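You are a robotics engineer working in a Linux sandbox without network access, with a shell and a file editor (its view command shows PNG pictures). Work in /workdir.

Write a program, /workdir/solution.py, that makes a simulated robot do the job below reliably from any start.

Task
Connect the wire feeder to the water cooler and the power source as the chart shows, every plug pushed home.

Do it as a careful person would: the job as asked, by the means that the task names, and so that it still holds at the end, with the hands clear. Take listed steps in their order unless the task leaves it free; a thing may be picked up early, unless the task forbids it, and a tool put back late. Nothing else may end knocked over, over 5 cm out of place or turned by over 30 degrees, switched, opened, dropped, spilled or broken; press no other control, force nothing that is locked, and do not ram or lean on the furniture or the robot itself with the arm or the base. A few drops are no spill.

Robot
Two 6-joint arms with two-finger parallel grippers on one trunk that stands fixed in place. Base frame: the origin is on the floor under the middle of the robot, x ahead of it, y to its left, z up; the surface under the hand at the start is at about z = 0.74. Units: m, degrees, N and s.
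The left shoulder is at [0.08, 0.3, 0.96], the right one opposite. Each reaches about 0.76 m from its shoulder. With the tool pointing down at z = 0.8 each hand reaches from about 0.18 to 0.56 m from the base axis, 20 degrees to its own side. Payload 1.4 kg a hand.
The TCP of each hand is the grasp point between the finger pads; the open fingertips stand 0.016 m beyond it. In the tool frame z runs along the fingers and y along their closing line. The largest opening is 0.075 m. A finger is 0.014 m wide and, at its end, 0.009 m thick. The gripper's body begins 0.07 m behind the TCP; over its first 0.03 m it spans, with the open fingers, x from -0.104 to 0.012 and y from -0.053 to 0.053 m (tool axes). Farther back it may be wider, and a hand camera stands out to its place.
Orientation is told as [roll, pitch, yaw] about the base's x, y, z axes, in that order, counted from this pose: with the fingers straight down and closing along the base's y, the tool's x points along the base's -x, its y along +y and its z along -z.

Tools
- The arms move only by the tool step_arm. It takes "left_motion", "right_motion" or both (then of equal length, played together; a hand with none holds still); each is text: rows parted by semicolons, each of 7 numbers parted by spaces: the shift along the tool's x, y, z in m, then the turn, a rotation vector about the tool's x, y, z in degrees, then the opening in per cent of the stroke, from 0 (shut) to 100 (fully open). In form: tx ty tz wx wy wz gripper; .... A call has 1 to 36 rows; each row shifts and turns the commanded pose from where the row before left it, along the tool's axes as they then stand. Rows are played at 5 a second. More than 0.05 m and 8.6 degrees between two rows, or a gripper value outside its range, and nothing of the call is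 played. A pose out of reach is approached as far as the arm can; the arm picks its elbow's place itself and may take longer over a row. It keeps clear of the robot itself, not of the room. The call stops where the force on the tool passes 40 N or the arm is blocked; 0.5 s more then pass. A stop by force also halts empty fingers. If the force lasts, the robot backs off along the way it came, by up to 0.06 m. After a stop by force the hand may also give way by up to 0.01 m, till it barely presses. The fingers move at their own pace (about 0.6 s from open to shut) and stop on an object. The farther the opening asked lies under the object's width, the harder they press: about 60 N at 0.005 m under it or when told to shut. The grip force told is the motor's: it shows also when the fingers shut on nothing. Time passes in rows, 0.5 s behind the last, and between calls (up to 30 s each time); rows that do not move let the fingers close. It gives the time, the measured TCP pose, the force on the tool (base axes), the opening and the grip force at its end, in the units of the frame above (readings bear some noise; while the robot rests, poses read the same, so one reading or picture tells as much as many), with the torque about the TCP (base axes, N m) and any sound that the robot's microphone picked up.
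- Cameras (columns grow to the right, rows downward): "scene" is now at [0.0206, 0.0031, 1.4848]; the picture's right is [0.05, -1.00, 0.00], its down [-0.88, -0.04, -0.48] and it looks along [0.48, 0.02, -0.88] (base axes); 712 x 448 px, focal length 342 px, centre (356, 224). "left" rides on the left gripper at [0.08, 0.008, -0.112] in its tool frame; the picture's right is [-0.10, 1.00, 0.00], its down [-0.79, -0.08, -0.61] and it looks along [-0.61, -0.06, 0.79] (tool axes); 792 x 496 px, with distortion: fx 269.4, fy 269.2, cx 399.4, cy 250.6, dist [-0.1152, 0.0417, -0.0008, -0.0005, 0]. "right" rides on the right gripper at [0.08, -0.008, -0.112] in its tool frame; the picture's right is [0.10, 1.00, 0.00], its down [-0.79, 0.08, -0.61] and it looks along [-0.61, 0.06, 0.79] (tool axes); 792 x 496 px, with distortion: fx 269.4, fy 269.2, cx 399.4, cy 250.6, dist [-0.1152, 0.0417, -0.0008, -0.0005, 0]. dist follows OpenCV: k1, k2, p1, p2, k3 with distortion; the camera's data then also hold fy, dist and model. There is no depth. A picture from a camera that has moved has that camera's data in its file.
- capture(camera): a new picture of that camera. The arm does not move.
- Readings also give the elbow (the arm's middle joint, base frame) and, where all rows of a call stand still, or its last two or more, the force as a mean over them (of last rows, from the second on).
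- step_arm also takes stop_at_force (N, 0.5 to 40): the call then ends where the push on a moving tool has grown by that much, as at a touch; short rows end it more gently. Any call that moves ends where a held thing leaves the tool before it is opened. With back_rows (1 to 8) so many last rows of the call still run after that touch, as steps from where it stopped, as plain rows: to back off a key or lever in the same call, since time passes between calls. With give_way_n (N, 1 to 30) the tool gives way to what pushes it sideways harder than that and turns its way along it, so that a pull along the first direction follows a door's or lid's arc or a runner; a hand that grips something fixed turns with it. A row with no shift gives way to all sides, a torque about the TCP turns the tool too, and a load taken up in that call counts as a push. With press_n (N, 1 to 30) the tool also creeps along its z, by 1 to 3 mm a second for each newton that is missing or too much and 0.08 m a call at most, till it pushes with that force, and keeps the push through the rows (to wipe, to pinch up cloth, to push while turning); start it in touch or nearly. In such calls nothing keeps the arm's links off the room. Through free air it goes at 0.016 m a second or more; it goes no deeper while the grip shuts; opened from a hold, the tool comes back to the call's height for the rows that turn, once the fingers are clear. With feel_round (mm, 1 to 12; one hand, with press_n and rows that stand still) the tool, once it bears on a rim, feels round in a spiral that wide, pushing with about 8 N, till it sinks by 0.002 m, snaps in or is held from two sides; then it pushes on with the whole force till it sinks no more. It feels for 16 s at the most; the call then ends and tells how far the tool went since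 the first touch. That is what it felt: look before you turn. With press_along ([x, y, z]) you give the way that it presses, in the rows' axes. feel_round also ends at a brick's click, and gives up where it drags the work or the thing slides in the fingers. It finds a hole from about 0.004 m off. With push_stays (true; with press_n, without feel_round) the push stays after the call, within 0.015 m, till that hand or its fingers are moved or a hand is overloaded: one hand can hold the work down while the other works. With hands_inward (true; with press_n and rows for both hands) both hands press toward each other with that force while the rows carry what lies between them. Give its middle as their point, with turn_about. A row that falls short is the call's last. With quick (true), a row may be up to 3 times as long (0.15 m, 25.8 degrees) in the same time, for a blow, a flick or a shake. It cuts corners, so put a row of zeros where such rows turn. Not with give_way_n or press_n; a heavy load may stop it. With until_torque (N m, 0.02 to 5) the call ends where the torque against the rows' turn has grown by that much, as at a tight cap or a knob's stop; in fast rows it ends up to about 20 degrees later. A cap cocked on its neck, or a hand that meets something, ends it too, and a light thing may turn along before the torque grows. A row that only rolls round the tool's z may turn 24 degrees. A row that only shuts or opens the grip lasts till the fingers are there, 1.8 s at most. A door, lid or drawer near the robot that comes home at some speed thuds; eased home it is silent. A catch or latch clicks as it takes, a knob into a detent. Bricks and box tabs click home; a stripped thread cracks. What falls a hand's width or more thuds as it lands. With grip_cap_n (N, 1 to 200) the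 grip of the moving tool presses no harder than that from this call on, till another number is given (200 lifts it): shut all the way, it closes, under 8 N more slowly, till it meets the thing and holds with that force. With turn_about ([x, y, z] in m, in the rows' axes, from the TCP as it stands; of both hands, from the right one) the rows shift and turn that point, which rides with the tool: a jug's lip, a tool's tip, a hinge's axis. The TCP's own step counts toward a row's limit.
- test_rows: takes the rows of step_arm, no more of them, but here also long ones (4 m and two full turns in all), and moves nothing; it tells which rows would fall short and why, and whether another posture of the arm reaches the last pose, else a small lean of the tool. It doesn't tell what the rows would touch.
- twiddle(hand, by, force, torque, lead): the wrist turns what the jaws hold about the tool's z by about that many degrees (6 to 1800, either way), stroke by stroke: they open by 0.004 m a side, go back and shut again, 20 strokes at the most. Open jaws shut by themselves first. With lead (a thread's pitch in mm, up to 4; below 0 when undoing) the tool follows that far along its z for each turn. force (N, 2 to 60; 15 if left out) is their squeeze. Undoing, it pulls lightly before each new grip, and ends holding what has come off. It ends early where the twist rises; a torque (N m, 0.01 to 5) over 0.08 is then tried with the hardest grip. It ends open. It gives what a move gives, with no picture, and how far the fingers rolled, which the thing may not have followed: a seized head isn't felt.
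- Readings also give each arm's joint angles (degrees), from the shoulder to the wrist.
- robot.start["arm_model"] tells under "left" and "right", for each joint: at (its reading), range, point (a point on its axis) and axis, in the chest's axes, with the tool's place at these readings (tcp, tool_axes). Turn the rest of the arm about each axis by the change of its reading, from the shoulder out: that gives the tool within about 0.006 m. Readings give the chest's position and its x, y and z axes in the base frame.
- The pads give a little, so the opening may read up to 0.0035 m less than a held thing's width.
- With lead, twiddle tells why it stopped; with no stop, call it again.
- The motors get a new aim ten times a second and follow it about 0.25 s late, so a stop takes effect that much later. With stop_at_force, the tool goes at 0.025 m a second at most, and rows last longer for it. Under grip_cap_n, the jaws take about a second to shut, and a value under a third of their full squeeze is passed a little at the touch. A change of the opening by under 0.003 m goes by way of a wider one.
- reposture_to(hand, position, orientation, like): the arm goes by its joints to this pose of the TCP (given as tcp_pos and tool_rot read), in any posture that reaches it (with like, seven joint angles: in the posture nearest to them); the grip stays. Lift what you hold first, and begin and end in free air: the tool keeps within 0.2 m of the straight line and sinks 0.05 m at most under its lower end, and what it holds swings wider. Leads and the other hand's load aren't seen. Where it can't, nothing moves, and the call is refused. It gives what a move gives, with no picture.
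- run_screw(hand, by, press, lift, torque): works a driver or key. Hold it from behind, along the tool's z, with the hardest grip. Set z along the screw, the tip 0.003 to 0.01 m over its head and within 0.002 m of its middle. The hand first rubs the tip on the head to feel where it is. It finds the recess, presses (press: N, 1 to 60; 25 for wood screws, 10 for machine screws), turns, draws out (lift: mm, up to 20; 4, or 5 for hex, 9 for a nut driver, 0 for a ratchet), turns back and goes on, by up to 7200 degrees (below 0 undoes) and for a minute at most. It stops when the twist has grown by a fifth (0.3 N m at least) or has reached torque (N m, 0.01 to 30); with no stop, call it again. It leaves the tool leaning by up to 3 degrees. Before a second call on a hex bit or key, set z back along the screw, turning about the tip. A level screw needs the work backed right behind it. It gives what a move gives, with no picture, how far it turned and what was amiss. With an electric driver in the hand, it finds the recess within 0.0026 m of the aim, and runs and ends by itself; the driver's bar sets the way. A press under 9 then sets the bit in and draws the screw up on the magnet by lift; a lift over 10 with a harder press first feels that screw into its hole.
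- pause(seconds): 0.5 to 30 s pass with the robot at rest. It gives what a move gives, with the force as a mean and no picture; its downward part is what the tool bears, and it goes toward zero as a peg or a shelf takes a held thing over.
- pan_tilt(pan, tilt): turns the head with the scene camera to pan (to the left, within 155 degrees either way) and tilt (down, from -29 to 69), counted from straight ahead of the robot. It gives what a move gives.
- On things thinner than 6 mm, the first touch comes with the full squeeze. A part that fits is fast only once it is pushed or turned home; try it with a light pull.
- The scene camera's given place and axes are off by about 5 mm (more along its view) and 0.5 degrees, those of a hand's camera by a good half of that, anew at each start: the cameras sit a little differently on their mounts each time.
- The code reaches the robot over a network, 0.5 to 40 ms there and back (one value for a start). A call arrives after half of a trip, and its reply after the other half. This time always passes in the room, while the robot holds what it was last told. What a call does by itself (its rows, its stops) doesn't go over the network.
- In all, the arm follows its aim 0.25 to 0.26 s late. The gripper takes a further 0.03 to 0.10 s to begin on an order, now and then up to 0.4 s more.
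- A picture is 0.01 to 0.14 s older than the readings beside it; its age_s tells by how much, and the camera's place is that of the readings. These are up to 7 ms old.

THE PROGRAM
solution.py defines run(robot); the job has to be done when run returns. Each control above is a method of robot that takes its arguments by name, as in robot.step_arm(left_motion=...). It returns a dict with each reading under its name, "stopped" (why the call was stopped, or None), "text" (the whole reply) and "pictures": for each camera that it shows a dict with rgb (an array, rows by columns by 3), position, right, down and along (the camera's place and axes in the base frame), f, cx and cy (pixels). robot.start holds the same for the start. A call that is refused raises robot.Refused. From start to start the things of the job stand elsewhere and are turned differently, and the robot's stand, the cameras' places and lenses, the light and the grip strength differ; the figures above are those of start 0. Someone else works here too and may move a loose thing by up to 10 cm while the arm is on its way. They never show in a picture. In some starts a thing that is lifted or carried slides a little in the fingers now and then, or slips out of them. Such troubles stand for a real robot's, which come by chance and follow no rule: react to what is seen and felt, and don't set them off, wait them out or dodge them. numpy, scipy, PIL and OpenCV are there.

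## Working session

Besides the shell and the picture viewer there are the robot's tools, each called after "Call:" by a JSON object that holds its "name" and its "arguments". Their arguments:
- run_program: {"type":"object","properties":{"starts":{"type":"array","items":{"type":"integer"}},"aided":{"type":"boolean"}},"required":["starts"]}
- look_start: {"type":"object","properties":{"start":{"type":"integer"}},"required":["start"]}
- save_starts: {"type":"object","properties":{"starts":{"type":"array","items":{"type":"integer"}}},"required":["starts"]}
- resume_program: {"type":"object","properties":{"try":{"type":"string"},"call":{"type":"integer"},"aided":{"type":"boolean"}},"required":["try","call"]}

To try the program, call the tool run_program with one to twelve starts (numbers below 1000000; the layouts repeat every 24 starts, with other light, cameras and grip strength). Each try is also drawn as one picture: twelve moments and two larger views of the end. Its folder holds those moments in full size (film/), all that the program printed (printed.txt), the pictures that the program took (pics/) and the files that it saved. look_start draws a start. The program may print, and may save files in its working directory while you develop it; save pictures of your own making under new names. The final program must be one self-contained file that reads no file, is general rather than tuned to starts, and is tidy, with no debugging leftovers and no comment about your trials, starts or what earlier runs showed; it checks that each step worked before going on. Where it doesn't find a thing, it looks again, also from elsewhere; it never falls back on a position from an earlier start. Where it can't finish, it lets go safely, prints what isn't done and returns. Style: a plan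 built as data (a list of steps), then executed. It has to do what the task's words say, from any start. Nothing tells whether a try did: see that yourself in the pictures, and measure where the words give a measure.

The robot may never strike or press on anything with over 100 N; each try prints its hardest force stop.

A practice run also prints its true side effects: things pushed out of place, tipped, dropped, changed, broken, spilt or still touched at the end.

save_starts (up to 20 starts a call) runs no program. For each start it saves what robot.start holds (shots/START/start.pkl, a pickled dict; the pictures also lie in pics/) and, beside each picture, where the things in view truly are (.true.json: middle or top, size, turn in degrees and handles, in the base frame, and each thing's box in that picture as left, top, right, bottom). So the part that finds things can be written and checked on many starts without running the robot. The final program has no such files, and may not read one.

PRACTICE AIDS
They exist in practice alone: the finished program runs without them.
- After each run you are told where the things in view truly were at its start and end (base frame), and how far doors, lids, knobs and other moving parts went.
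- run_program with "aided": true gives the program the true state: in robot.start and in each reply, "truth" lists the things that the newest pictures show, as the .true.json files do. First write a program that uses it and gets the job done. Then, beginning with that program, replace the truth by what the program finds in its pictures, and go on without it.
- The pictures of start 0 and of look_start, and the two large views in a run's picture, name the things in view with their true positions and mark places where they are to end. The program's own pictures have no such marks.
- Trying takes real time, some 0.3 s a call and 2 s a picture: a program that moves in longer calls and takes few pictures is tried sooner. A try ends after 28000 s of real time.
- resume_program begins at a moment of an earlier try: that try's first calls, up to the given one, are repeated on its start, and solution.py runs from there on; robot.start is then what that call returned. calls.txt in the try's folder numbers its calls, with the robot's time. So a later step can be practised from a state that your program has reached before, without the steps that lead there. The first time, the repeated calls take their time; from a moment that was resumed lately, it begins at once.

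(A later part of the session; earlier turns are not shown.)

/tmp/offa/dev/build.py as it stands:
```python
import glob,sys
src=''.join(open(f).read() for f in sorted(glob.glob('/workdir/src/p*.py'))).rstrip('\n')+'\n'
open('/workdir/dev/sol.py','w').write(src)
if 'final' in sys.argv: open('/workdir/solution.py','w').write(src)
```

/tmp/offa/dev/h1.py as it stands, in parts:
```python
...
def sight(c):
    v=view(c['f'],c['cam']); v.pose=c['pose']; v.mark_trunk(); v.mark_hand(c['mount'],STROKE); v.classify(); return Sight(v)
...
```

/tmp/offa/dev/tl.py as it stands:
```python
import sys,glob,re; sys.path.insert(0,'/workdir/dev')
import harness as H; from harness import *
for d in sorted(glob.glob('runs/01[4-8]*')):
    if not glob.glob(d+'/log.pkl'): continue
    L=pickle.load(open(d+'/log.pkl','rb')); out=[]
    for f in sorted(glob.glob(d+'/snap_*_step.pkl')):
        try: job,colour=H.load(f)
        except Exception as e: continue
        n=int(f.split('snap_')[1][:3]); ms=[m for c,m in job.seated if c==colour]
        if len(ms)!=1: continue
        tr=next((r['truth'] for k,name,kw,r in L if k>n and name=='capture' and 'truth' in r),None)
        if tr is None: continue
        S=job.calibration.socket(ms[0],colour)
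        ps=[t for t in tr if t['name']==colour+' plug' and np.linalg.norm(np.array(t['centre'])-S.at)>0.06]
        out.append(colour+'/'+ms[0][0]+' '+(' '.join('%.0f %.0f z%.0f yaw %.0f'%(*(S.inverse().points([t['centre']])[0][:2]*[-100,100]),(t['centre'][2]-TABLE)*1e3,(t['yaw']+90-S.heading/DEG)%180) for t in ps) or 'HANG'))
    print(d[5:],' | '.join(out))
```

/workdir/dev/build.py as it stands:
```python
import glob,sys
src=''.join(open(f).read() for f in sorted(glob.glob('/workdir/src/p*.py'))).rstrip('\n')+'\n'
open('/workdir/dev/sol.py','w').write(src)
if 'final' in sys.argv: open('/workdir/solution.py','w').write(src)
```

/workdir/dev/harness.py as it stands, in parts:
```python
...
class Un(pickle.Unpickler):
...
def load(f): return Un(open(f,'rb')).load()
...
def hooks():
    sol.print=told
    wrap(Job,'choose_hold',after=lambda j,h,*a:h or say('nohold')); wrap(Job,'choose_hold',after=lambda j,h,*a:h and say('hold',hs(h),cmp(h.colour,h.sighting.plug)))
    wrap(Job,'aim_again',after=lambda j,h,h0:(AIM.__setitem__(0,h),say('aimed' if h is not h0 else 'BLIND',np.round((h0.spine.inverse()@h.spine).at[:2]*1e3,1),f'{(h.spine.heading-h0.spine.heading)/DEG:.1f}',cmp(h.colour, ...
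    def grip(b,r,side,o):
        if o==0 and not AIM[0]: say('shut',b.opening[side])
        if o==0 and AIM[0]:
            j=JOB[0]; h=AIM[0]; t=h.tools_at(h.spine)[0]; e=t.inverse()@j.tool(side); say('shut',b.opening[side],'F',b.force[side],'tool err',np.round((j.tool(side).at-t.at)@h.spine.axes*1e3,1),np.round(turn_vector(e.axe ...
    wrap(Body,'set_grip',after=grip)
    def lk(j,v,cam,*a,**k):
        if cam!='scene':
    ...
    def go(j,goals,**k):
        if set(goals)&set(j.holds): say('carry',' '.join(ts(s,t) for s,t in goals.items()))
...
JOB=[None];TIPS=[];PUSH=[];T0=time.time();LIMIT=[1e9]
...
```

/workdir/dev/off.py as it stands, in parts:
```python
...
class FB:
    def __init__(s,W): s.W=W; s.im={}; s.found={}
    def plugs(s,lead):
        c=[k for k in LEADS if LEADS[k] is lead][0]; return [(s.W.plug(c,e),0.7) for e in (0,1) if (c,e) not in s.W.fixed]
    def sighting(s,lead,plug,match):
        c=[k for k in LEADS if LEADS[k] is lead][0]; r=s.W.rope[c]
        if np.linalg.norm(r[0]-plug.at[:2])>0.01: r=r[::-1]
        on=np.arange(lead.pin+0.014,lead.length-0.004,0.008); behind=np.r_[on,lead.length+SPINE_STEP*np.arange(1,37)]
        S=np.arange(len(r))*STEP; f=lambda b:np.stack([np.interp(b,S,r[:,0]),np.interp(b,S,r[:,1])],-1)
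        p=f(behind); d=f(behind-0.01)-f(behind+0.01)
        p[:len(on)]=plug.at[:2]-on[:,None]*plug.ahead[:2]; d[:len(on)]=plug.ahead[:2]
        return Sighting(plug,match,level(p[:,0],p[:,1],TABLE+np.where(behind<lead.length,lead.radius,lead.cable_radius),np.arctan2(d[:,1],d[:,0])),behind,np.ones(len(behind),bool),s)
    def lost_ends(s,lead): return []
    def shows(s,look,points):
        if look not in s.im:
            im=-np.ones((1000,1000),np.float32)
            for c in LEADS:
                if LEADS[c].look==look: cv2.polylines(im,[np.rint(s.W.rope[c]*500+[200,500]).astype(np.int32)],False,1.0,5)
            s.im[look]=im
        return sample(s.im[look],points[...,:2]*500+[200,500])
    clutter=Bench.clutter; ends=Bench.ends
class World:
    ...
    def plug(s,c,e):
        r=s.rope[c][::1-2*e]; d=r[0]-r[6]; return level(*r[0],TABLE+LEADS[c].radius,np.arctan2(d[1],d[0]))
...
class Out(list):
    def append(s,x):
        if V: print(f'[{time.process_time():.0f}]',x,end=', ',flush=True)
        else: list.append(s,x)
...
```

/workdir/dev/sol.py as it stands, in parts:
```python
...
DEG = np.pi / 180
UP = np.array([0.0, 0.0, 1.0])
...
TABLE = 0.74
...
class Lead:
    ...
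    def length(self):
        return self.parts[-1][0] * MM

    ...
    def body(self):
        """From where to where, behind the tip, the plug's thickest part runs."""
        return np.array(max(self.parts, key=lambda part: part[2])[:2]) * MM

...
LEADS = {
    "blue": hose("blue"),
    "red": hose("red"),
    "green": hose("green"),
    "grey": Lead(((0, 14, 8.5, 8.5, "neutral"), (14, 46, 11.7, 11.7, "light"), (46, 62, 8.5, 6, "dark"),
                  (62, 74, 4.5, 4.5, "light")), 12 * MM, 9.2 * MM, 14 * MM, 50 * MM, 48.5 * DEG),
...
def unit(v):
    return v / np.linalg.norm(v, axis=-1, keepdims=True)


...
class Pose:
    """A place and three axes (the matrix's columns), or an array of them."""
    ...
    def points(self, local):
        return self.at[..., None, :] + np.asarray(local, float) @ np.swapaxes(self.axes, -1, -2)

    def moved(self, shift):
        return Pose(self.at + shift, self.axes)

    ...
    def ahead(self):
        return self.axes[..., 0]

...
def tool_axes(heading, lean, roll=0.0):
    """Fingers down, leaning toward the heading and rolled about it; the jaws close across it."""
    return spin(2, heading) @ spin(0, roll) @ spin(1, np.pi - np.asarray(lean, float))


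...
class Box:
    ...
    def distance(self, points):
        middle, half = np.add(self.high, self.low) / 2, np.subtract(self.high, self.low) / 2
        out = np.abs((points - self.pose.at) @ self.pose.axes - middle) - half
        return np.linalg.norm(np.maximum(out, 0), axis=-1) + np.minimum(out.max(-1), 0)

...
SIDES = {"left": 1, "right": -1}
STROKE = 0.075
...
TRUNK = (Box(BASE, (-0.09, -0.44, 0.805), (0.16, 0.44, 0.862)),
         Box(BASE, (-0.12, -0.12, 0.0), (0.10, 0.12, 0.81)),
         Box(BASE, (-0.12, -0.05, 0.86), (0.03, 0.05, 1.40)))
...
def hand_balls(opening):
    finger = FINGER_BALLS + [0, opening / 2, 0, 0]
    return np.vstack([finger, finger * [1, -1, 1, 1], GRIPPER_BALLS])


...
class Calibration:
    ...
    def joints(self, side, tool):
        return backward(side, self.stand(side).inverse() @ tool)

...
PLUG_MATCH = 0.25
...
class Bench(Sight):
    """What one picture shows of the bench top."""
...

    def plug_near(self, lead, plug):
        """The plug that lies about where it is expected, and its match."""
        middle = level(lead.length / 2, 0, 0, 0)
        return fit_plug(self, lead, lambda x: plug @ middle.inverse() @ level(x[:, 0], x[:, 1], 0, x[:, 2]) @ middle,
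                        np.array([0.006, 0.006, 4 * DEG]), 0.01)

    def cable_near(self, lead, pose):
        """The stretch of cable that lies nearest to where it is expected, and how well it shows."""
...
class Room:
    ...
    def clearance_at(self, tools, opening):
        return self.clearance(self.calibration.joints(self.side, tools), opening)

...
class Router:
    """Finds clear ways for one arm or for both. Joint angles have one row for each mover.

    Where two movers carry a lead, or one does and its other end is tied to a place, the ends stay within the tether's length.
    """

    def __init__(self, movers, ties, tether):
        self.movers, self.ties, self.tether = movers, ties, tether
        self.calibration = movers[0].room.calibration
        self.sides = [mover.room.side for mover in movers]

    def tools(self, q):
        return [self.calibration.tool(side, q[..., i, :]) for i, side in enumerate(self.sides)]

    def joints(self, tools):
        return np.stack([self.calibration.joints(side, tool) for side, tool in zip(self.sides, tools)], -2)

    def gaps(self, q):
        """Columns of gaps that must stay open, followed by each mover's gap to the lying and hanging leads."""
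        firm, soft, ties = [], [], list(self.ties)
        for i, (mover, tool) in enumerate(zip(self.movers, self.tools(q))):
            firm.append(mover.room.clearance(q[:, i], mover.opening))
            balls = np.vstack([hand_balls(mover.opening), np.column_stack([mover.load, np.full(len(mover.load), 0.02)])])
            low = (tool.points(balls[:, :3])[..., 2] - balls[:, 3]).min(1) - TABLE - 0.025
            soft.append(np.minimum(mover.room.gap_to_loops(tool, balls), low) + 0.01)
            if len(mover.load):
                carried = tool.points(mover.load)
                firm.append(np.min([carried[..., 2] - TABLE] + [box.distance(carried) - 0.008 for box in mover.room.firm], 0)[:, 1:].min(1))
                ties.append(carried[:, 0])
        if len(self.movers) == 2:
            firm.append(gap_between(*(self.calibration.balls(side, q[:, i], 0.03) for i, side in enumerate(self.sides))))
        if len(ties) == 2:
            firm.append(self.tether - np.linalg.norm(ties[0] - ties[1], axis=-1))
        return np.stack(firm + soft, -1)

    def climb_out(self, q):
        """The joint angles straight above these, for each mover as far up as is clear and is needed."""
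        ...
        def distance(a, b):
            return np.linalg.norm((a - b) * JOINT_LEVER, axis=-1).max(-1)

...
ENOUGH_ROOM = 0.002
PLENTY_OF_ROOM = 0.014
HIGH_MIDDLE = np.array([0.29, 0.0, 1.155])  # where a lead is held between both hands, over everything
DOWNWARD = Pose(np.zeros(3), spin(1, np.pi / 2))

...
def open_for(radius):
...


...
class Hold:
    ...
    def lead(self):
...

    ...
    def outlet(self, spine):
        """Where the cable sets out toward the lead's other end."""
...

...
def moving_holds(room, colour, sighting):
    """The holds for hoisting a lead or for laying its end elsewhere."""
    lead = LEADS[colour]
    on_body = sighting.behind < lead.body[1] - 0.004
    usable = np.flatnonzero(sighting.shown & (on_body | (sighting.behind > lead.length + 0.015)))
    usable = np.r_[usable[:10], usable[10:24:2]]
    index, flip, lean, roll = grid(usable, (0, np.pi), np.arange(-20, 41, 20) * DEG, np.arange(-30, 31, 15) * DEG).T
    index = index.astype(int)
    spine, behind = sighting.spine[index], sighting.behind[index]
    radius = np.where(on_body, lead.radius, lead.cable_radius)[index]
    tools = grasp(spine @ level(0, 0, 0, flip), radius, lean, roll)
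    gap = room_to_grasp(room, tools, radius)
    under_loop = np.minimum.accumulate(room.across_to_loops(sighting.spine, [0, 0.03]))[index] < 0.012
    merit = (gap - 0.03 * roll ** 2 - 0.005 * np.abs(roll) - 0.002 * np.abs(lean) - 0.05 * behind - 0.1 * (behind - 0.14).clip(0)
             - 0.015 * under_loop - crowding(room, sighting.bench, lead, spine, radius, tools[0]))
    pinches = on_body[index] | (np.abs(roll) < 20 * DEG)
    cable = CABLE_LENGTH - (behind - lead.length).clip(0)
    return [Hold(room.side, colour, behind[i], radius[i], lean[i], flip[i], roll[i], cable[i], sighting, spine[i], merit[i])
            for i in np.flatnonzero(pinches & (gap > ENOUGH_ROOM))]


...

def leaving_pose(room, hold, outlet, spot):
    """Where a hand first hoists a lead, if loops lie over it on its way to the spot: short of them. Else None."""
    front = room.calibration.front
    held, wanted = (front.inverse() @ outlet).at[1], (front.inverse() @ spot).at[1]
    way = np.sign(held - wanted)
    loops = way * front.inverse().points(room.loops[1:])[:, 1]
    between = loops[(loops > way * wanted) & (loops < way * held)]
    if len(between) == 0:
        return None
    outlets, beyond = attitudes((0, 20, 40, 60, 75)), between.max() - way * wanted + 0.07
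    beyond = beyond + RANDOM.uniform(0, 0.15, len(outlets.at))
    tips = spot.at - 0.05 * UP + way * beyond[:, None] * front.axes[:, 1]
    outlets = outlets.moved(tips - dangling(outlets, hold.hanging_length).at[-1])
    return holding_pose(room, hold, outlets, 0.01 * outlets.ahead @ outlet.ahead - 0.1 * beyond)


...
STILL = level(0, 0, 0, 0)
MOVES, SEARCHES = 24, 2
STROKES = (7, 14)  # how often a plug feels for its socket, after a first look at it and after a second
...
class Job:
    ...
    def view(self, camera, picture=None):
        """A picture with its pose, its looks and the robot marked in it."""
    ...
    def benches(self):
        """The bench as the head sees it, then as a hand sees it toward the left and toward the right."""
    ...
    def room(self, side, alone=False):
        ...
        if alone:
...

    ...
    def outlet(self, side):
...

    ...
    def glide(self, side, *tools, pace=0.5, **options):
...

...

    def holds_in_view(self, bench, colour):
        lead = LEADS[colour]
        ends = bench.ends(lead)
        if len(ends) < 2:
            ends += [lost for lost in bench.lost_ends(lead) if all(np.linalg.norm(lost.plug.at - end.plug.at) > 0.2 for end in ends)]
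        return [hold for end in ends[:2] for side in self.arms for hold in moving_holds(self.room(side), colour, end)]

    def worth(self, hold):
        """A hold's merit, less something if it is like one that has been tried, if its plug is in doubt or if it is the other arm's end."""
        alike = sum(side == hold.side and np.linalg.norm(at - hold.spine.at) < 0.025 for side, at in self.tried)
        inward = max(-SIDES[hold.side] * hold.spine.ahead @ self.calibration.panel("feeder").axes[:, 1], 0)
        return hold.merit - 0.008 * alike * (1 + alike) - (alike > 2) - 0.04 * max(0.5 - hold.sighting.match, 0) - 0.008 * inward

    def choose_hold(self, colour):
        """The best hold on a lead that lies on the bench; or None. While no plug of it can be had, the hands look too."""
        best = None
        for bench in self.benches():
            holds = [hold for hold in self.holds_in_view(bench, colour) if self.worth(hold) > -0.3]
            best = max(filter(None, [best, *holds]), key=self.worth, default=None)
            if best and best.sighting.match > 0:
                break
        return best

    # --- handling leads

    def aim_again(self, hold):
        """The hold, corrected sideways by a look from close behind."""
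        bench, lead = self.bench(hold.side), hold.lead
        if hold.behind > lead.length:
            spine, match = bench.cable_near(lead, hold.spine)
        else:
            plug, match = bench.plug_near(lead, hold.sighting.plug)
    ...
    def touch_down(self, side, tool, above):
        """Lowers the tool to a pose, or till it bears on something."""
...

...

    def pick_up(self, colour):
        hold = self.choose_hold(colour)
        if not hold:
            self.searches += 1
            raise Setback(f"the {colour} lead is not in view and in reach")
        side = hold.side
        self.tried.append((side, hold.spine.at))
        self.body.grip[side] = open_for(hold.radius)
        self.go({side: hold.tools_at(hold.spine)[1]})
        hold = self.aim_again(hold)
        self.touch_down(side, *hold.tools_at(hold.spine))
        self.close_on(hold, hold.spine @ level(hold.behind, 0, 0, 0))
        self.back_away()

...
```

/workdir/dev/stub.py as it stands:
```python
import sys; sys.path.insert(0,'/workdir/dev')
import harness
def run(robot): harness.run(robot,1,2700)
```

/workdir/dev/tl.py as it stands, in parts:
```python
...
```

```bash
cd /workdir; cp -r src old/src19; python3 - <<'E'
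import sys; sys.path.insert(0,'dev'); from ed import Ed
e=Ed('p5')
e.sub('''            firm.append(self.tether - np.linalg.norm(ties[0] - ties[1], axis=-1))
''','''            firm.append(self.tether - np.linalg.norm(ties[0] - ties[1], axis=-1))
        elif ties:
            firm.append(0.05 * (0.75 - unit(carried[:, 0] - carried[:, 1])[:, 2]))
''')
e.sub('''    Where two movers carry a lead, or one does and its other end is tied to a place, the ends stay within the tether's length.
''','''    Where two movers carry a lead, or one does and its other end is tied to a place, the ends stay within the tether's length.
    A lead that hangs free must not leave the hand upward, or it would fall over the arm.
''')
e=Ed('p6')
e.sub('''def leaving_pose(room, hold, outlet, spot):''','''def leaving_pose(room, hold, outlet, spot, coming_from):''')
e.sub('''0.01 * outlets.ahead @ outlet.ahead - 0.1 * beyond)''','''0.01 * outlets.ahead @ outlet.ahead - 0.1 * beyond, coming_from)''')
e.sub('''    pinches = on_body[index] | (np.abs(roll) < 20 * DEG)
''','''    pinches = on_body[index] | (np.abs(roll) < 20 * DEG)
    balls = hand_balls(open_for(lead.radius))
    allowed = (TRUNK[0].distance(tools[0].points(balls[:, :3])) - balls[:, 3]).min(1) > TRUNK_MARGIN
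''')
e.sub('''np.flatnonzero(pinches & (gap > ENOUGH_ROOM))]
''','''np.flatnonzero(pinches & allowed & (gap > ENOUGH_ROOM))]


def raking_poses(spine):
    """The tool poses by which the fingertips come down behind a cable beside the trunk and draw it out: above, behind, before."""
    behind = Pose(spine.at * [1, 1, 0] + [-0.016, 0, TABLE + 0.018], tool_axes(0, -30 * DEG))
    return behind.moved([0.04, 0, 0.06]), behind, behind.moved([0.1, 0, 0])
''')
e.sub('''PLENTY_OF_ROOM = 0.014
''','''PLENTY_OF_ROOM = 0.014
TRUNK_MARGIN = 0.01  # the robot itself keeps its hands at least so far from its trunk
''')
e=Ed('p7')
e.sub('''leaving_pose(room, hold, outlet, spot)''','''leaving_pose(room, hold, outlet, spot, self.joints(hold.side))''')
e.cut('''    def holds_in_view(self, bench, colour):''','''    def worth(self, hold):''','''''')
e.cut('''    def choose_hold(self, colour):''','''    # --- handling leads''','''    def choose_hold(self, colour):
        """The best hold on a lead that lies on the bench, or None; and all its ends that were seen.

        While no plug of it can be had, the hands look too.
        """
        best, seen = None, []
        for bench in self.benches():
            ends = bench.ends_or_lost(LEADS[colour])
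            holds = [hold for end in ends for side in self.arms for hold in moving_holds(self.room(side), colour, end)]
            best = max(filter(None, [best, *(hold for hold in holds if self.worth(hold) > -0.3)]), key=self.worth, default=None)
            seen += ends
            if best and best.sighting.match > 0:
                break
        return best, seen

''')
e.sub('''        hold = self.choose_hold(colour)
        if not hold:
            self.searches += 1
''','''        hold, ends = self.choose_hold(colour)
        if not hold:
            self.searches += 1
            self.rake(LEADS[colour], ends)
''')
e.sub('''    def pick_up(self, colour):''','''    def rake(self, lead, ends):
        """If a cable has been seen too near the trunk to be held, draws it out from there."""
        places = [(abs(behind - 0.14) - end.credit, side, end.spine[i])
                  for end in ends for i, behind in enumerate(end.behind) for side in self.arms
                  if end.shown[i] and behind > lead.length + 0.03 and SIDES[side] * end.spine.at[i, 1] > 0
                  and TRUNK[0].distance(end.spine.at[i] + 0.08 * UP) < 0.05 and abs(end.spine.ahead[i, 1]) > 0.8]
        if not places:
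            return
        _, side, spine = min(places, key=lambda place: place[0])
        self.body.grip[side] = STROKE
        self.go({side: raking_poses(spine)[0]})
        spine, shown = self.bench(side).cable_near(lead, spine)
        if shown > PLUG_MATCH:
            above, behind, before = raking_poses(spine)
            self.touch_down(side, behind, above)
            self.glide(side, before, pace=0.2)
            self.way_out[side] = before.moved(0.06 * UP)

    def pick_up(self, colour):''')
e.sub("MOVES, SEARCHES = 24, 2","MOVES, SEARCHES = 24, 3")
e=Ed('p4')
e.sub('''    def plug_near(self, lead, plug):''','''    def ends_or_lost(self, lead):
        """Up to two ends of a lead: those with a plug in view, and failing them those that pass out of sight."""
        ends = self.ends(lead)
        if len(ends) < 2:
            ends += [lost for lost in self.lost_ends(lead) if all(np.linalg.norm(lost.plug.at - end.plug.at) > 0.2 for end in ends)]
        return ends[:2]

    def plug_near(self, lead, plug):''')
E
sed -i "s/clutter=Bench.clutter; ends=Bench.ends/clutter=Bench.clutter; ends=Bench.ends; ends_or_lost=Bench.ends_or_lost/" dev/off.py
sed -i "s/wrap(Job,'choose_hold',after=lambda j,h,\*a:h or say('nohold')); wrap(Job,'choose_hold',after=lambda j,h,\*a:h and say('hold',hs(h),cmp(h.colour,h.sighting.plug)))/wrap(Job,'choose_hold',after=lambda j,r,*a:say('hold',hs(r[0]),cmp(r[0].colour,r[0].sighting.plug)) if r[0] else say('nohold',[(fr(e.plug),round(e.credit,2),int(e.shown.sum())) for e in r[1]]))/" dev/harness.py
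python3 dev/build.py; cd dev; cat > l0.py <<'E'
import sys,glob,pickle,json; sys.path.insert(0,'/workdir/dev')
import harness as H; from sol import *
from PIL import Image
d='/workdir/runs/033_start48/'
for n,f in ((12,'016_right'),(15,'020_left')):
    job,(cam,pose)=H.load(glob.glob(d+f'snap_{n:03d}_look.pkl')[0]); H.JOB[0]=job
    pic=json.load(open(d+f'pics/{f}.json')); pic['rgb']=np.array(Image.open(d+f'pics/{f}.png').convert('RGB'))
    v=job.view(cam,pic); v.pose=pose; b=Bench(v,job.calibration)
    for e in b.ends_or_lost(LEADS['black']):
        print(cam,e.plug.at.round(3),round(e.credit,2),''.join('01'[int(s)] for s in e.shown),e.spine.at[e.shown][::3,:2].round(3).tolist(),[len(moving_holds(job.room(s),'black',e)) for s in SIDES])
        sp=e.spine[12]
        for s in SIDES: print(s,[(round(float(job.room(s).clearance_at(t,STROKE)),3)) for t in raking_poses(sp)],np.rint(job.calibration.joints(s,raking_poses(sp)[1])/DEG))
E
ls ../runs/033_start48/snap_01*; python3 l0.py
```

```text
../runs/033_start48/snap_010_look.pkl
../runs/033_start48/snap_012_look.pkl
../runs/033_start48/snap_015_look.pkl
../runs/033_start48/snap_016_step.pkl
../runs/033_start48/snap_017_look.pkl
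../runs/033_start48/snap_019_look.pkl
right [0.167 0.321 0.745] 0.0 0000001111111111111111000000000000000000000 [[0.175, 0.227], [0.175, 0.191], [0.178, 0.156], [0.178, 0.12], [0.173, 0.084], [0.174, 0.048]] [0, 0]
left [0.005, 0.001, 0.004] [ 34.  38. 128.  40.  73.  30.]
right [-1.034, -1.021, -1.023] [-64.  91.  14.  90. 117. -60.]
right [ 0.182 -0.042  0.745] 0.0 0000001111111111111111000000000000000000000 [[0.174, 0.052], [0.172, 0.088], [0.177, 0.123], [0.18, 0.159], [0.175, 0.195], [0.174, 0.23]] [0, 0]
left [-0.027, -0.029, -0.025] [ 40.  40. 123.  41.  71.  36.]
right [-1.036, 0.017, -1.025] [-62.  74.  49.  72. 117. -58.]
left [0.181 0.076 0.745] 0.0 0000001111111111111000000000000000000000000 [[0.181, -0.018], [0.18, -0.054], [0.177, -0.09], [0.171, -0.125], [0.164, -0.16]] [0, 0]
left [0.026, 0.017, -0.008] [61. 64. 71. 62. 63. 57.]
right [0.019, 0.017, 0.017] [-44.  44. 115.  45. 111. -40.]
left [ 0.158 -0.25   0.745] 0.0 0000001111111111111000000000000000000000000 [[0.167, -0.157], [0.17, -0.121], [0.176, -0.085], [0.179, -0.049], [0.179, -0.013]] [0, 0]
left [0.027, 0.016, 0.002] [61. 63. 73. 61. 63. 57.]
right [0.015, 0.016, 0.018] [-45.  44. 114.  45. 111. -40.]
```

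```bash
cd /workdir; python3 - <<'E'
import sys; sys.path.insert(0,'dev'); from ed import Ed
e=Ed('p6')
e.sub('''    return behind.moved([0.04, 0, 0.06]), behind, behind.moved([0.1, 0, 0])
''','''    return behind.moved([0.04, 0, 0.06]), behind, behind.moved([0.09, 0, 0])


def places_to_rake(room, lead, sighting):
    """Each place where an arm can rake a cable out from beside the trunk, as (merit, side, spine). The outermost is the best."""
    spine = sighting.spine
    gap = np.min([room.clearance_at(tools, STROKE) for tools in raking_poses(spine)], 0).clip(max=PLENTY_OF_ROOM)
    beside_trunk = (TRUNK[0].distance(spine.at + 0.08 * UP) < 0.05) & (np.abs(spine.ahead[:, 1]) > 0.8)
    usable = sighting.shown & (sighting.behind > lead.length + 0.02) & beside_trunk & (gap > ENOUGH_ROOM)
    return [(gap[i] + 0.1 * abs(spine.at[i, 1]), room.side, spine[i]) for i in np.flatnonzero(usable)]
''')
e=Ed('p7')
e.cut('''        places = [(abs(behind - 0.14)''','''        if not places:''','''        places = [place for end in ends for side in self.arms for place in places_to_rake(self.room(side), lead, end)]
''')
e.sub("min(places, key=lambda place: place[0])","max(places, key=lambda place: place[0])")
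E
python3 dev/build.py; cat > solution.py <<'E'
import sys; sys.path.insert(0,'/workdir/dev')
import harness,sol
def run(robot):
    sol.make_plan=lambda:[("get_bearings",),("connect","black")]; sol.MOVES=4
    sol.Job.lay_all_down=lambda s:None
    harness.run(robot,1,600)
E
cd dev; cat r2.py | head -30; timeout 300 python3 r2.py 12 22 2>&1 | tail -8
```

```text
import sys; sys.path.insert(0,'/workdir/dev')
from e1 import *
import sol,pickle
for n in range(24):
    class R: Refused=Exception
    r=R(); r.start=pickle.load(open(f'/workdir/shots/{n}/start.pkl','rb')); job=Job(r)
    job.look('scene',r.start['pictures']['scene']); st=true_state(n); job.calibration.state[:9]=np.where(st!=0,st,job.calibration.state[:9])
    C=job.calibration; F=C.panel('feeder'); out=[]
    for colour in LEADS:
        for side in SIDES:
            m=machine_for(colour,side); lead=LEADS[colour]; held=nominal_plug(lead); room=Room(side,C,[])
            mouth=plugging_pose(room,lead,C.socket(m,colour),held)
            t=mouth.moved(lead.pin*mouth.ahead)@held.inverse(); q=C.joints(side,t)
            out.append(f'{side[0].upper()}{colour[:3]} {q[2]/DEG:.0f}/r{np.arcsin(mouth.axes[2,1])/DEG:.0f}/g{room.clearance(q,open_for(lead.radius))*1e3:.0f}')
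    print(n,F.at[:2].round(2),round(F.heading/DEG),' '.join(out),flush=True)
16 [ 0.54 -0.06] 2 Lblu 127/r0/g9 Rblu 86/r0/g9 Lred 120/r0/g9 Rred 96/r0/g18 Lgre 75/r0/g9 Rgre 125/r0/g9 Lgre 46/r0/g17 Rgre 123/r-5/g8 Lbla 47/r-15/g10 Rbla 114/r35/g8
17 [ 0.49 -0.01] -2 Lblu 144/r0/g9 Rblu 74/r0/g9 Lred 137/r0/g9 Rred 88/r0/g18 Lgre 105/r0/g9 Rgre 124/r5/g9 Lgre 88/r0/g17 Rgre 125/r-5/g8 Lbla 72/r0/g10 Rbla 138/r35/g8
18 [ 0.5  -0.06] 0 Lblu 141/r0/g9 Rblu 92/r0/g9 Lred 134/r0/g9 Rred 102/r0/g18 Lgre 88/r0/g9 Rgre 141/r0/g9 Lgre 65/r0/g17 Rgre 139/r-5/g8 Lbla 49/r-5/g10 Rbla 131/r35/g8
19 [0.51 0.09] 1 Lblu 142/r0/g9 Rblu 51/r15/g9 Lred 145/r0/g9 Rred 46/r0/g18 Lgre 118/r0/g9 Rgre 124/r0/g9 Lgre 105/r0/g17 Rgre 127/r-5/g8 Lbla 94/r0/g10 Rbla 138/r35/g8
20 [ 0.48 -0.07] 0 Lblu 140/r0/g9 Rblu 97/r0/g9 Lred 131/r0/g9 Rred 107/r0/g18 Lgre 88/r0/g9 Rgre 139/r5/g9 Lgre 65/r0/g17 Rgre 138/r-5/g8 Lbla 49/r-5/g10 Rbla 140/r35/g8
21 [ 0.54 -0.05] -1 Lblu 132/r0/g9 Rblu 88/r10/g9 Lred 124/r0/g9 Rred 89/r0/g18 Lgre 82/r0/g9 Rgre 126/r0/g9 Lgre 59/r0/g17 Rgre 123/r-5/g8 Lbla 41/r-5/g10 Rbla 111/r35/g8
22 [0.47 0.04] -5 Lblu 155/r0/g9 Rblu 58/r5/g9 Lred 155/r0/g9 Rred 70/r0/g18 Lgre 121/r0/g9 Rgre 143/r0/g9 Lgre 107/r0/g17 Rgre 145/r-5/g8 Lbla 97/r0/g10 Rbla 152/r35/g8
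23 [ 0.55 -0.1 ] -4 Lblu 125/r0/g9 Rblu 90/r5/g9 Lred 115/r0/g9 Rred 96/r0/g18 Lgre 65/r0/g9 Rgre 98/r0/g9 Lgre 52/r-10/g14 Rgre 96/r-5/g8 Lbla 44/r-20/g10 Rbla 86/r35/g8
```

Call:
{"name": "run_program", "arguments": {"starts": [0,24,48], "aided": true}}

```text
start 0: the program ran to its end; ended at 162 s after 69 calls; force stops 0; side effects: hook black lead b is still touched; picture: runs/037_start0/film.png
truly, at the start (base frame, m): blue hose middle [0.382, 0.149, 0.746]; blue plug middle [0.384, 0.397, 0.749], turned 178.0 degrees; blue plug middle [0.381, -0.099, 0.749], turned 176.0 degrees; red hose middle [0.323, 0.195, 0.746]; red plug middle [0.347, 0.441, 0.749], turned 172.0 degrees; red plug middle [0.299, -0.052, 0.749], turned 173.0 degrees; green hose middle [0.328, -0.118, 0.746]; green plug middle [0.336, 0.13, 0.749], turned 177.0 degrees; green plug middle [0.32, -0.367, 0.749], turned 174.0 degrees; grey lead middle [0.246, -0.133, 0.746]; grey plug middle [0.244, 0.118, 0.752], turned -179.0 degrees; grey plug middle [0.252, -0.384, 0.752], turned 1.0 degrees; black lead middle [0.176, 0.014, 0.748]; black plug middle [0.179, 0.275, 0.753], turned -1.0 degrees; black plug middle [0.174, -0.247, 0.753], turned 180.0 degrees; water cooler middle [0.56, 0.3, 0.861], turned -90.0 degrees
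truly, at the end (base frame, m): blue hose middle [0.382, 0.149, 0.746]; blue plug middle [0.384, 0.397, 0.749], turned 178.0 degrees; blue plug middle [0.381, -0.099, 0.749], turned 176.0 degrees; red hose middle [0.324, 0.195, 0.746]; red plug middle [0.346, 0.442, 0.749], turned -6.0 degrees; red plug middle [0.299, -0.052, 0.749], turned 171.0 degrees; green hose middle [0.328, -0.118, 0.746]; green plug middle [0.339, 0.13, 0.749], turned 176.0 degrees; green plug middle [0.32, -0.367, 0.749], turned -1.0 degrees; grey lead middle [0.273, -0.131, 0.746]; grey plug middle [0.305, 0.118, 0.752], turned 169.0 degrees; grey plug middle [0.249, -0.381, 0.752], turned -1.0 degrees; black lead middle [0.273, 0.063, 1.196]; black plug middle [0.254, 0.066, 0.936], turned 61.0 degrees; black plug middle [0.35, 0.052, 1.439], turned -111.0 degrees; water cooler middle [0.56, 0.3, 0.861], turned -90.0 degrees
seated 0 missing ['blue/f', 'blue/c', 'red/f', 'red/c', 'green/f', 'green/p', 'grey/f', 'grey/p', 'black/f', 'black/p'] setbacks 2 real 324 cpu 52

start 24: the program ran to its end; ended at 151 s after 68 calls; force stops 0; side effects: hook black lead a is still touched; hook black lead b is still touched; picture: runs/037_start24/film.png
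truly, at the start (base frame, m): blue hose middle [0.382, 0.149, 0.746]; blue plug middle [0.384, 0.397, 0.749], turned 178.0 degrees; blue plug middle [0.381, -0.099, 0.749], turned 176.0 degrees; red hose middle [0.323, 0.195, 0.746]; red plug middle [0.347, 0.441, 0.749], turned 172.0 degrees; red plug middle [0.299, -0.052, 0.749], turned 173.0 degrees; green hose middle [0.328, -0.118, 0.746]; green plug middle [0.336, 0.13, 0.749], turned 177.0 degrees; green plug middle [0.32, -0.367, 0.749], turned 174.0 degrees; grey lead middle [0.246, -0.133, 0.746]; grey plug middle [0.244, 0.118, 0.752], turned -179.0 degrees; grey plug middle [0.252, -0.384, 0.752], turned 1.0 degrees; black lead middle [0.176, 0.014, 0.748]; black plug middle [0.179, 0.275, 0.753], turned -1.0 degrees; black plug middle [0.174, -0.247, 0.753], turned 180.0 degrees; water cooler middle [0.56, 0.3, 0.861], turned -90.0 degrees
truly, at the end (base frame, m): blue hose middle [0.382, 0.149, 0.746]; blue plug middle [0.384, 0.397, 0.749], turned 178.0 degrees; blue plug middle [0.381, -0.099, 0.749], turned 176.0 degrees; red hose middle [0.324, 0.194, 0.746]; red plug middle [0.347, 0.441, 0.749], turned -10.0 degrees; red plug middle [0.299, -0.052, 0.749], turned -7.0 degrees; green hose middle [0.328, -0.118, 0.746]; green plug middle [0.338, 0.13, 0.749], turned 177.0 degrees; green plug middle [0.32, -0.367, 0.749], turned -3.0 degrees; grey lead middle [0.266, -0.131, 0.746]; grey plug middle [0.305, 0.116, 0.752], turned -10.0 degrees; grey plug middle [0.249, -0.381, 0.752], turned -179.0 degrees; black lead middle [0.291, 0.083, 1.202]; black plug middle [0.276, 0.116, 0.957], turned -180.0 degrees; black plug middle [0.364, -0.008, 1.423], turned 8.0 degrees; water cooler middle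 [0.56, 0.3, 0.861], turned -90.0 degrees
seated 0 missing ['blue/f', 'blue/c', 'red/f', 'red/c', 'green/f', 'green/p', 'grey/f', 'grey/p', 'black/f', 'black/p'] setbacks 1 real 306 cpu 49

start 48: the program ran to its end; ended at 161 s after 74 calls; force stops 0; side effects: hook black lead a is still touched; hook black lead b is still touched; picture: runs/037_start48/film.png
truly, at the start (base frame, m): blue hose middle [0.382, 0.149, 0.746]; blue plug middle [0.384, 0.397, 0.749], turned 178.0 degrees; blue plug middle [0.381, -0.099, 0.749], turned 176.0 degrees; red hose middle [0.323, 0.195, 0.746]; red plug middle [0.347, 0.441, 0.749], turned 172.0 degrees; red plug middle [0.299, -0.052, 0.749], turned 173.0 degrees; green hose middle [0.328, -0.118, 0.746]; green plug middle [0.336, 0.13, 0.749], turned 177.0 degrees; green plug middle [0.32, -0.367, 0.749], turned 174.0 degrees; grey lead middle [0.246, -0.133, 0.746]; grey plug middle [0.244, 0.118, 0.752], turned -179.0 degrees; grey plug middle [0.252, -0.384, 0.752], turned 1.0 degrees; black lead middle [0.176, 0.014, 0.748]; black plug middle [0.179, 0.275, 0.753], turned -1.0 degrees; black plug middle [0.174, -0.247, 0.753], turned 180.0 degrees; water cooler middle [0.56, 0.3, 0.861], turned -90.0 degrees
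truly, at the end (base frame, m): blue hose middle [0.382, 0.149, 0.746]; blue plug middle [0.384, 0.397, 0.749], turned 178.0 degrees; blue plug middle [0.381, -0.099, 0.749], turned 176.0 degrees; red hose middle [0.325, 0.194, 0.746]; red plug middle [0.301, -0.052, 0.749], turned -6.0 degrees; green hose middle [0.33, -0.118, 0.746]; green plug middle [0.338, 0.131, 0.749], turned -2.0 degrees; green plug middle [0.32, -0.366, 0.749], turned 178.0 degrees; grey lead middle [0.285, -0.132, 0.746]; grey plug middle [0.306, 0.118, 0.752], turned -6.0 degrees; grey plug middle [0.249, -0.379, 0.752], turned 168.0 degrees; black lead middle [0.266, 0.166, 1.228]; black plug middle [0.255, 0.19, 0.988], turned -147.0 degrees; black plug middle [0.328, 0.087, 1.459], turned 35.0 degrees; water cooler middle [0.56, 0.3, 0.861], turned -90.0 degrees; wire feeder middle [0.636, 0.051, 0.861], turned -88.0 degrees
seated 0 missing ['blue/f', 'blue/c', 'red/f', 'red/c', 'green/f', 'green/p', 'grey/f', 'grey/p', 'black/f', 'black/p'] setbacks 1 real 334 cpu 52
```

```bash
cd /workdir/dev; cp stub.py ../solution.py; python3 sm.py '037*' -c | cut -c1-900; python3 tl.py 037_start0 17 32 -j | cut -c1-150; python3 r2.py 2>&1 | grep -E "^(12|4|9) "
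```

```text
##### 037_start0
black 24s: [16] NOHOLD !!21 the black lead is not in view and in reach; [24] L 25/+24@84 s34 m12 0.88 hoist >L 25/-10@119 h70 dip-60 r150 takeR32.........[-0,-1,0] (m0.89) letgo >L 18/+16@59 h43 dip-20 r-45 R 20/-23@-46 h42 r45 >R 16/+2@-1 h67 dip-50 r30 L 23/+10@74 h22 dip45 takeL63... !!67 the plug does not hang where it should;
##### 037_start24
black 24s: [16] NOHOLD !!21 the black lead is not in view and in reach; [24] L 29/+24@91 s34 flip r-15 m9 0.40 blind hoist >L 3/-12@14 h61 r-90 takeR31..[-2,-4,2] (m0.89) letgo >L 21/+17@89 h42 r-60 R 20/-23@-46 h42 r45 >R 15/-4@-16 h66 dip-40 r45 L 28/+3@134 h20 dip60 r-15 takeL50....[-1,-1,-0] (m0.60)
##### 037_start48
black 24s: [16] NOHOLD !!21 the black lead is not in view and in reach; [24] L 28/+24@90 s34 r15 m9 0.83 hoist >L 17/-10@59 h70 dip-60 r-150 takeR32...[-1,-3,3] (m0.81) letgo >L 18/+16@59 h43 dip-20 r-45 R 20/-23@-46 h42 r45 >R 18/+5@-1 h68 dip-60 r30 L 25/+11@89 h20 dip60 r15 takeL52.....[0,1,1] (m0.76)
    17 l 13 [0.203 0.159 0.818] [ 29  31   0 118  58  78  25] [1. 0. 0.] 0.075
[18 54s] look left False drift [-0. -0. -0.] [0. 0. 0.] [-0.2 0.5 0.8 -0.5 -2.1 0.3]
    19 l 3 [0.182 0.159 0.791] [ 31  33   0 124  50  77  27] [ 2.  0. -1.] 0.075
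    20 l 9 [0.153 0.158 0.772] [ 33  36   0 128  44  74  30] [-0.  0.  2.] 0.075
[20 59s] | stopped in row 9 (left hand): the force on the tool changed by as much as was asked; the commanded pose now lies on the
    21 l 11 [0.241 0.16  0.768] [ 26  47   0 106  57  79  22] [-4.  0.  4.] 0.075
[21 62s] !! Setback: the black lead is not in view and in reach
    22 l 3 [0.258 0.158 0.808] [ 25  38   0 106  60  81  21] [ 2. -1. -2.] 0.075
    23 l 12 [0.374 0.3   1.204] [  0 -15   0  78  62  90   0] [ 1. -1. -0.] 0.075
[24 66s] hold L 25/+24@84 s34 l0 r0 m12 match 0.88 T(-1 0.7 1.0) tilt 93
    25 l 15 [0.245 0.27  0.824] [ -2  -6   0 148  38  92  83] [ 2. -0.  2.] 0.0389
[26 73s] aimed [-0. 0.5] 0.6
    27 l 3 [0.245 0.277 0.79 ] [ -5   2   0 152  27  92  82] [-0. -1.  0.] 0.0389
    28 l 8 [0.244 0.286 0.754] [ -7  12   0 154  15  92  79] [-2.  1.  6.] 0.0388
    29 l 2 [0.244 0.285 0.754] [ -7  12   0 154  15  92  79] [-1.  1.  7.] 0.0247
[29 78s] shut 0.0247 F [-0.8 0.7 7.4] tool err [0.5 0.3 0.6] [ 0.1 0.2 -0.1]
    30 l 3 [0.243 0.275 0.819] [ -3  -5   0 149  37  93  83] [ 1.  1. -2.] 0.0247
[30 80s] hoist L
[30 80s] carry L 25/-10@119 h70 dip-60 r150
    31 l 36 [0.411 0.023 1.168] [ 27  -8   0 106   4  67  38] [-3.  2. -4.] 0.0247
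    32 l 21 [ 0.256 -0.055  1.437] [ 44  -5   0  76 -15  49  12] [-1.  2. -6.] 0.0247
[32 94s] take R
4 [ 0.55 -0.06] 1 Lblu 128/r0/g9 Rblu 82/r0/g9 Lred 122/r0/g9 Rred 92/r0/g18 Lgre 74/r0/g9 Rgre 124/r0/g9 Lgre 46/r0/g17 Rgre 125/r-5/g8 Lbla 48/r-15/g10 Rbla 126/r35/g8
9 [ 0.49 -0.02] 3 Lblu 142/r0/g9 Rblu 84/r0/g9 Lred 139/r0/g9 Rred 96/r0/g18 Lgre 99/r0/g9 Rgre 131/r0/g9 Lgre 80/r0/g17 Rgre 134/r-5/g8 Lbla 60/r0/g10 Rbla 144/r35/g8
12 [0.44 0.35] 45 Lblu 150/r-50/g-19 Rblu 14/r0/g-1021 Lred 158/r50/g3 Rred 14/r0/g-1021 Lgre 139/r0/g9 Rgre 14/r0/g-1021 Lgre 123/r0/g17 Rgre 14/r0/g-1021 Lbla 112/r0/g10 Rbla 14/r0/g-1021
```

View /workdir/runs/037_start0/film.png

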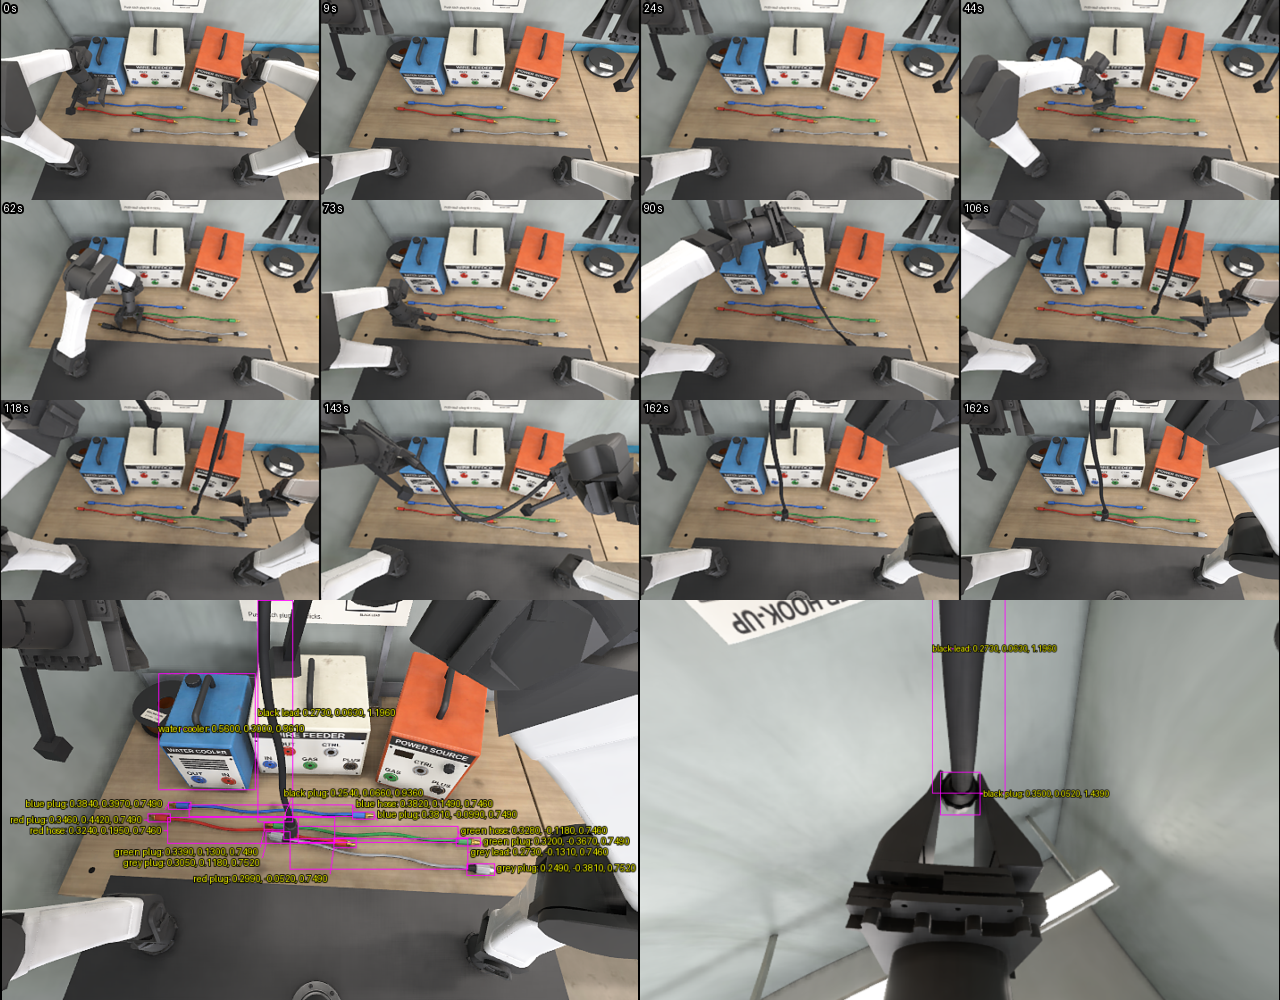

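```bash
cd /workdir/dev; cat mc.py | head -30; grep -h "^\[6[3-7] " ../runs/037_start0/log.txt | cut -c1-130; grep -h -E "^\[(19|20|23|24|27|28|109|110|114) " ../runs/035_start65/log.txt | cut -c1-130; python3 - <<'E'
import cv2,numpy as np,glob,pickle
def pic(run,n):
    L=pickle.load(open(f'/workdir/runs/{run}/log.pkl','rb'))
    caps=[k for k,name,kw,r in L if name=='capture']; fs=sorted(glob.glob(f'/workdir/runs/{run}/pics/*png'),key=lambda f:int(f.split('/')[-1].split('_')[0]))[3:]
    im=cv2.resize(cv2.imread(fs[caps.index(n)]),(594,372)); cv2.putText(im,f'{run[-7:]} {n}',(5,22),0,0.7,(0,255,255),2); return im
ims=[pic('037_start0',65),pic('037_start0',67),pic('035_start65',20),pic('035_start65',24),pic('035_start65',110),pic('035_start65',28)]
cv2.imwrite('g.png',np.vstack([np.hstack(ims[:3]),np.hstack(ims[3:])]))
E
```

```text
"""mc.py run start:call ... : montage of the pictures taken at those calls (or the last before)"""
from fv import *
T=[]; A=[a for a in sys.argv[1:] if a[0]!='-']; full='-w' in sys.argv
for a in A[1:]:
    s,n=a.split(':'); P=pics(f'{A[0]}_start{s}'); k=max(k for k in P if k<=int(n)); im=cv2.imread(P[k][0])
    if 'scene' in P[k][0]: im=cv2.resize(im[90:350,160:550],(600,400),interpolation=cv2.INTER_CUBIC)
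    elif full: im=cv2.resize(im,(600,400),interpolation=cv2.INTER_AREA)
    else: im=im[:400,96:696].copy()
    cv2.putText(im,f'{s}:{k}',(5,22),0,0.7,(0,255,255),2); T.append(im)
while len(T)%3: T.append(0*T[0])
cv2.imwrite('/workdir/dev/g.png',np.vstack([np.hstack(T[i:i+3]) for i in range(0,len(T),3)]))
[63 151s] take L
[65 152s] fit 1 m0.93 moved [ 3.5  3.2 39.4] [-3.3  2.2] tilt 4.1 b0.7  T(-4 -6.7 7.8) tilt 8
[67 155s] fit 1 m0.45 moved [ -5.7  11.  -77.1] [ 4.9 -0.3] tilt 4.9 b0.4  T(-1 -0.0 -0.1) tilt 5
[67 155s] fit 1 m0.47 moved [ -2.6  15.8 -33.9] [7.  0.2] tilt 7.1 b0.7  T(-1 -0.1 -1.6) tilt 5
[67 155s] !! Setback: the plug does not hang where it should
[20 60s] fit 1 m0.61 moved [ -2.  -37.8 -37.1] [ -1.  -13.8] tilt 14.3 b-0.4  T(-12 -5.5 22.1) tilt 6
[20 60s] fit 1 m0.62 moved [-10.8 -37.5 -26.6] [  1.6 -15.5] tilt 16.1 b0.9  T(-4 -3.8 11.4) tilt 6
[20 60s] !! Setback: the plug does not hang where it should
[24 76s] fit 1 m0.71 moved [ -7.7 -17.4   1.4] [-1.  -3.7] tilt 4.3 b1.3  T(-4 -3.2 9.1) tilt 5
[24 76s] fit 1 m0.66 moved [-17.6 -17.3  13.7] [ 5.7 -2.8] tilt 6.3 b0.1  T(6 -2.7 -2.7) tilt 5
[24 76s] !! Setback: the plug does not hang where it should
[28 94s] fit 1 m0.70 moved [-17.4  -4.   22. ] [3.1 0.5] tilt 2.6 b2.7  T(7 -2.4 0.1) tilt 4
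[110 225s] fit 1 m0.37 moved [ -1.4 -45.4   6.2] [  3.8 -15.8] tilt 16.5 b1.6  T(-12 8.5 -106.1) tilt 19
[110 225s] fit 1 m0.04 moved [ 74.5 -22.7 148.9] [ 4.7 -4.8] tilt 6.9 b1.3  T(-70 -17.1 -254.5) tilt 19
[110 225s] !! Setback: the plug does not hang where it should
```

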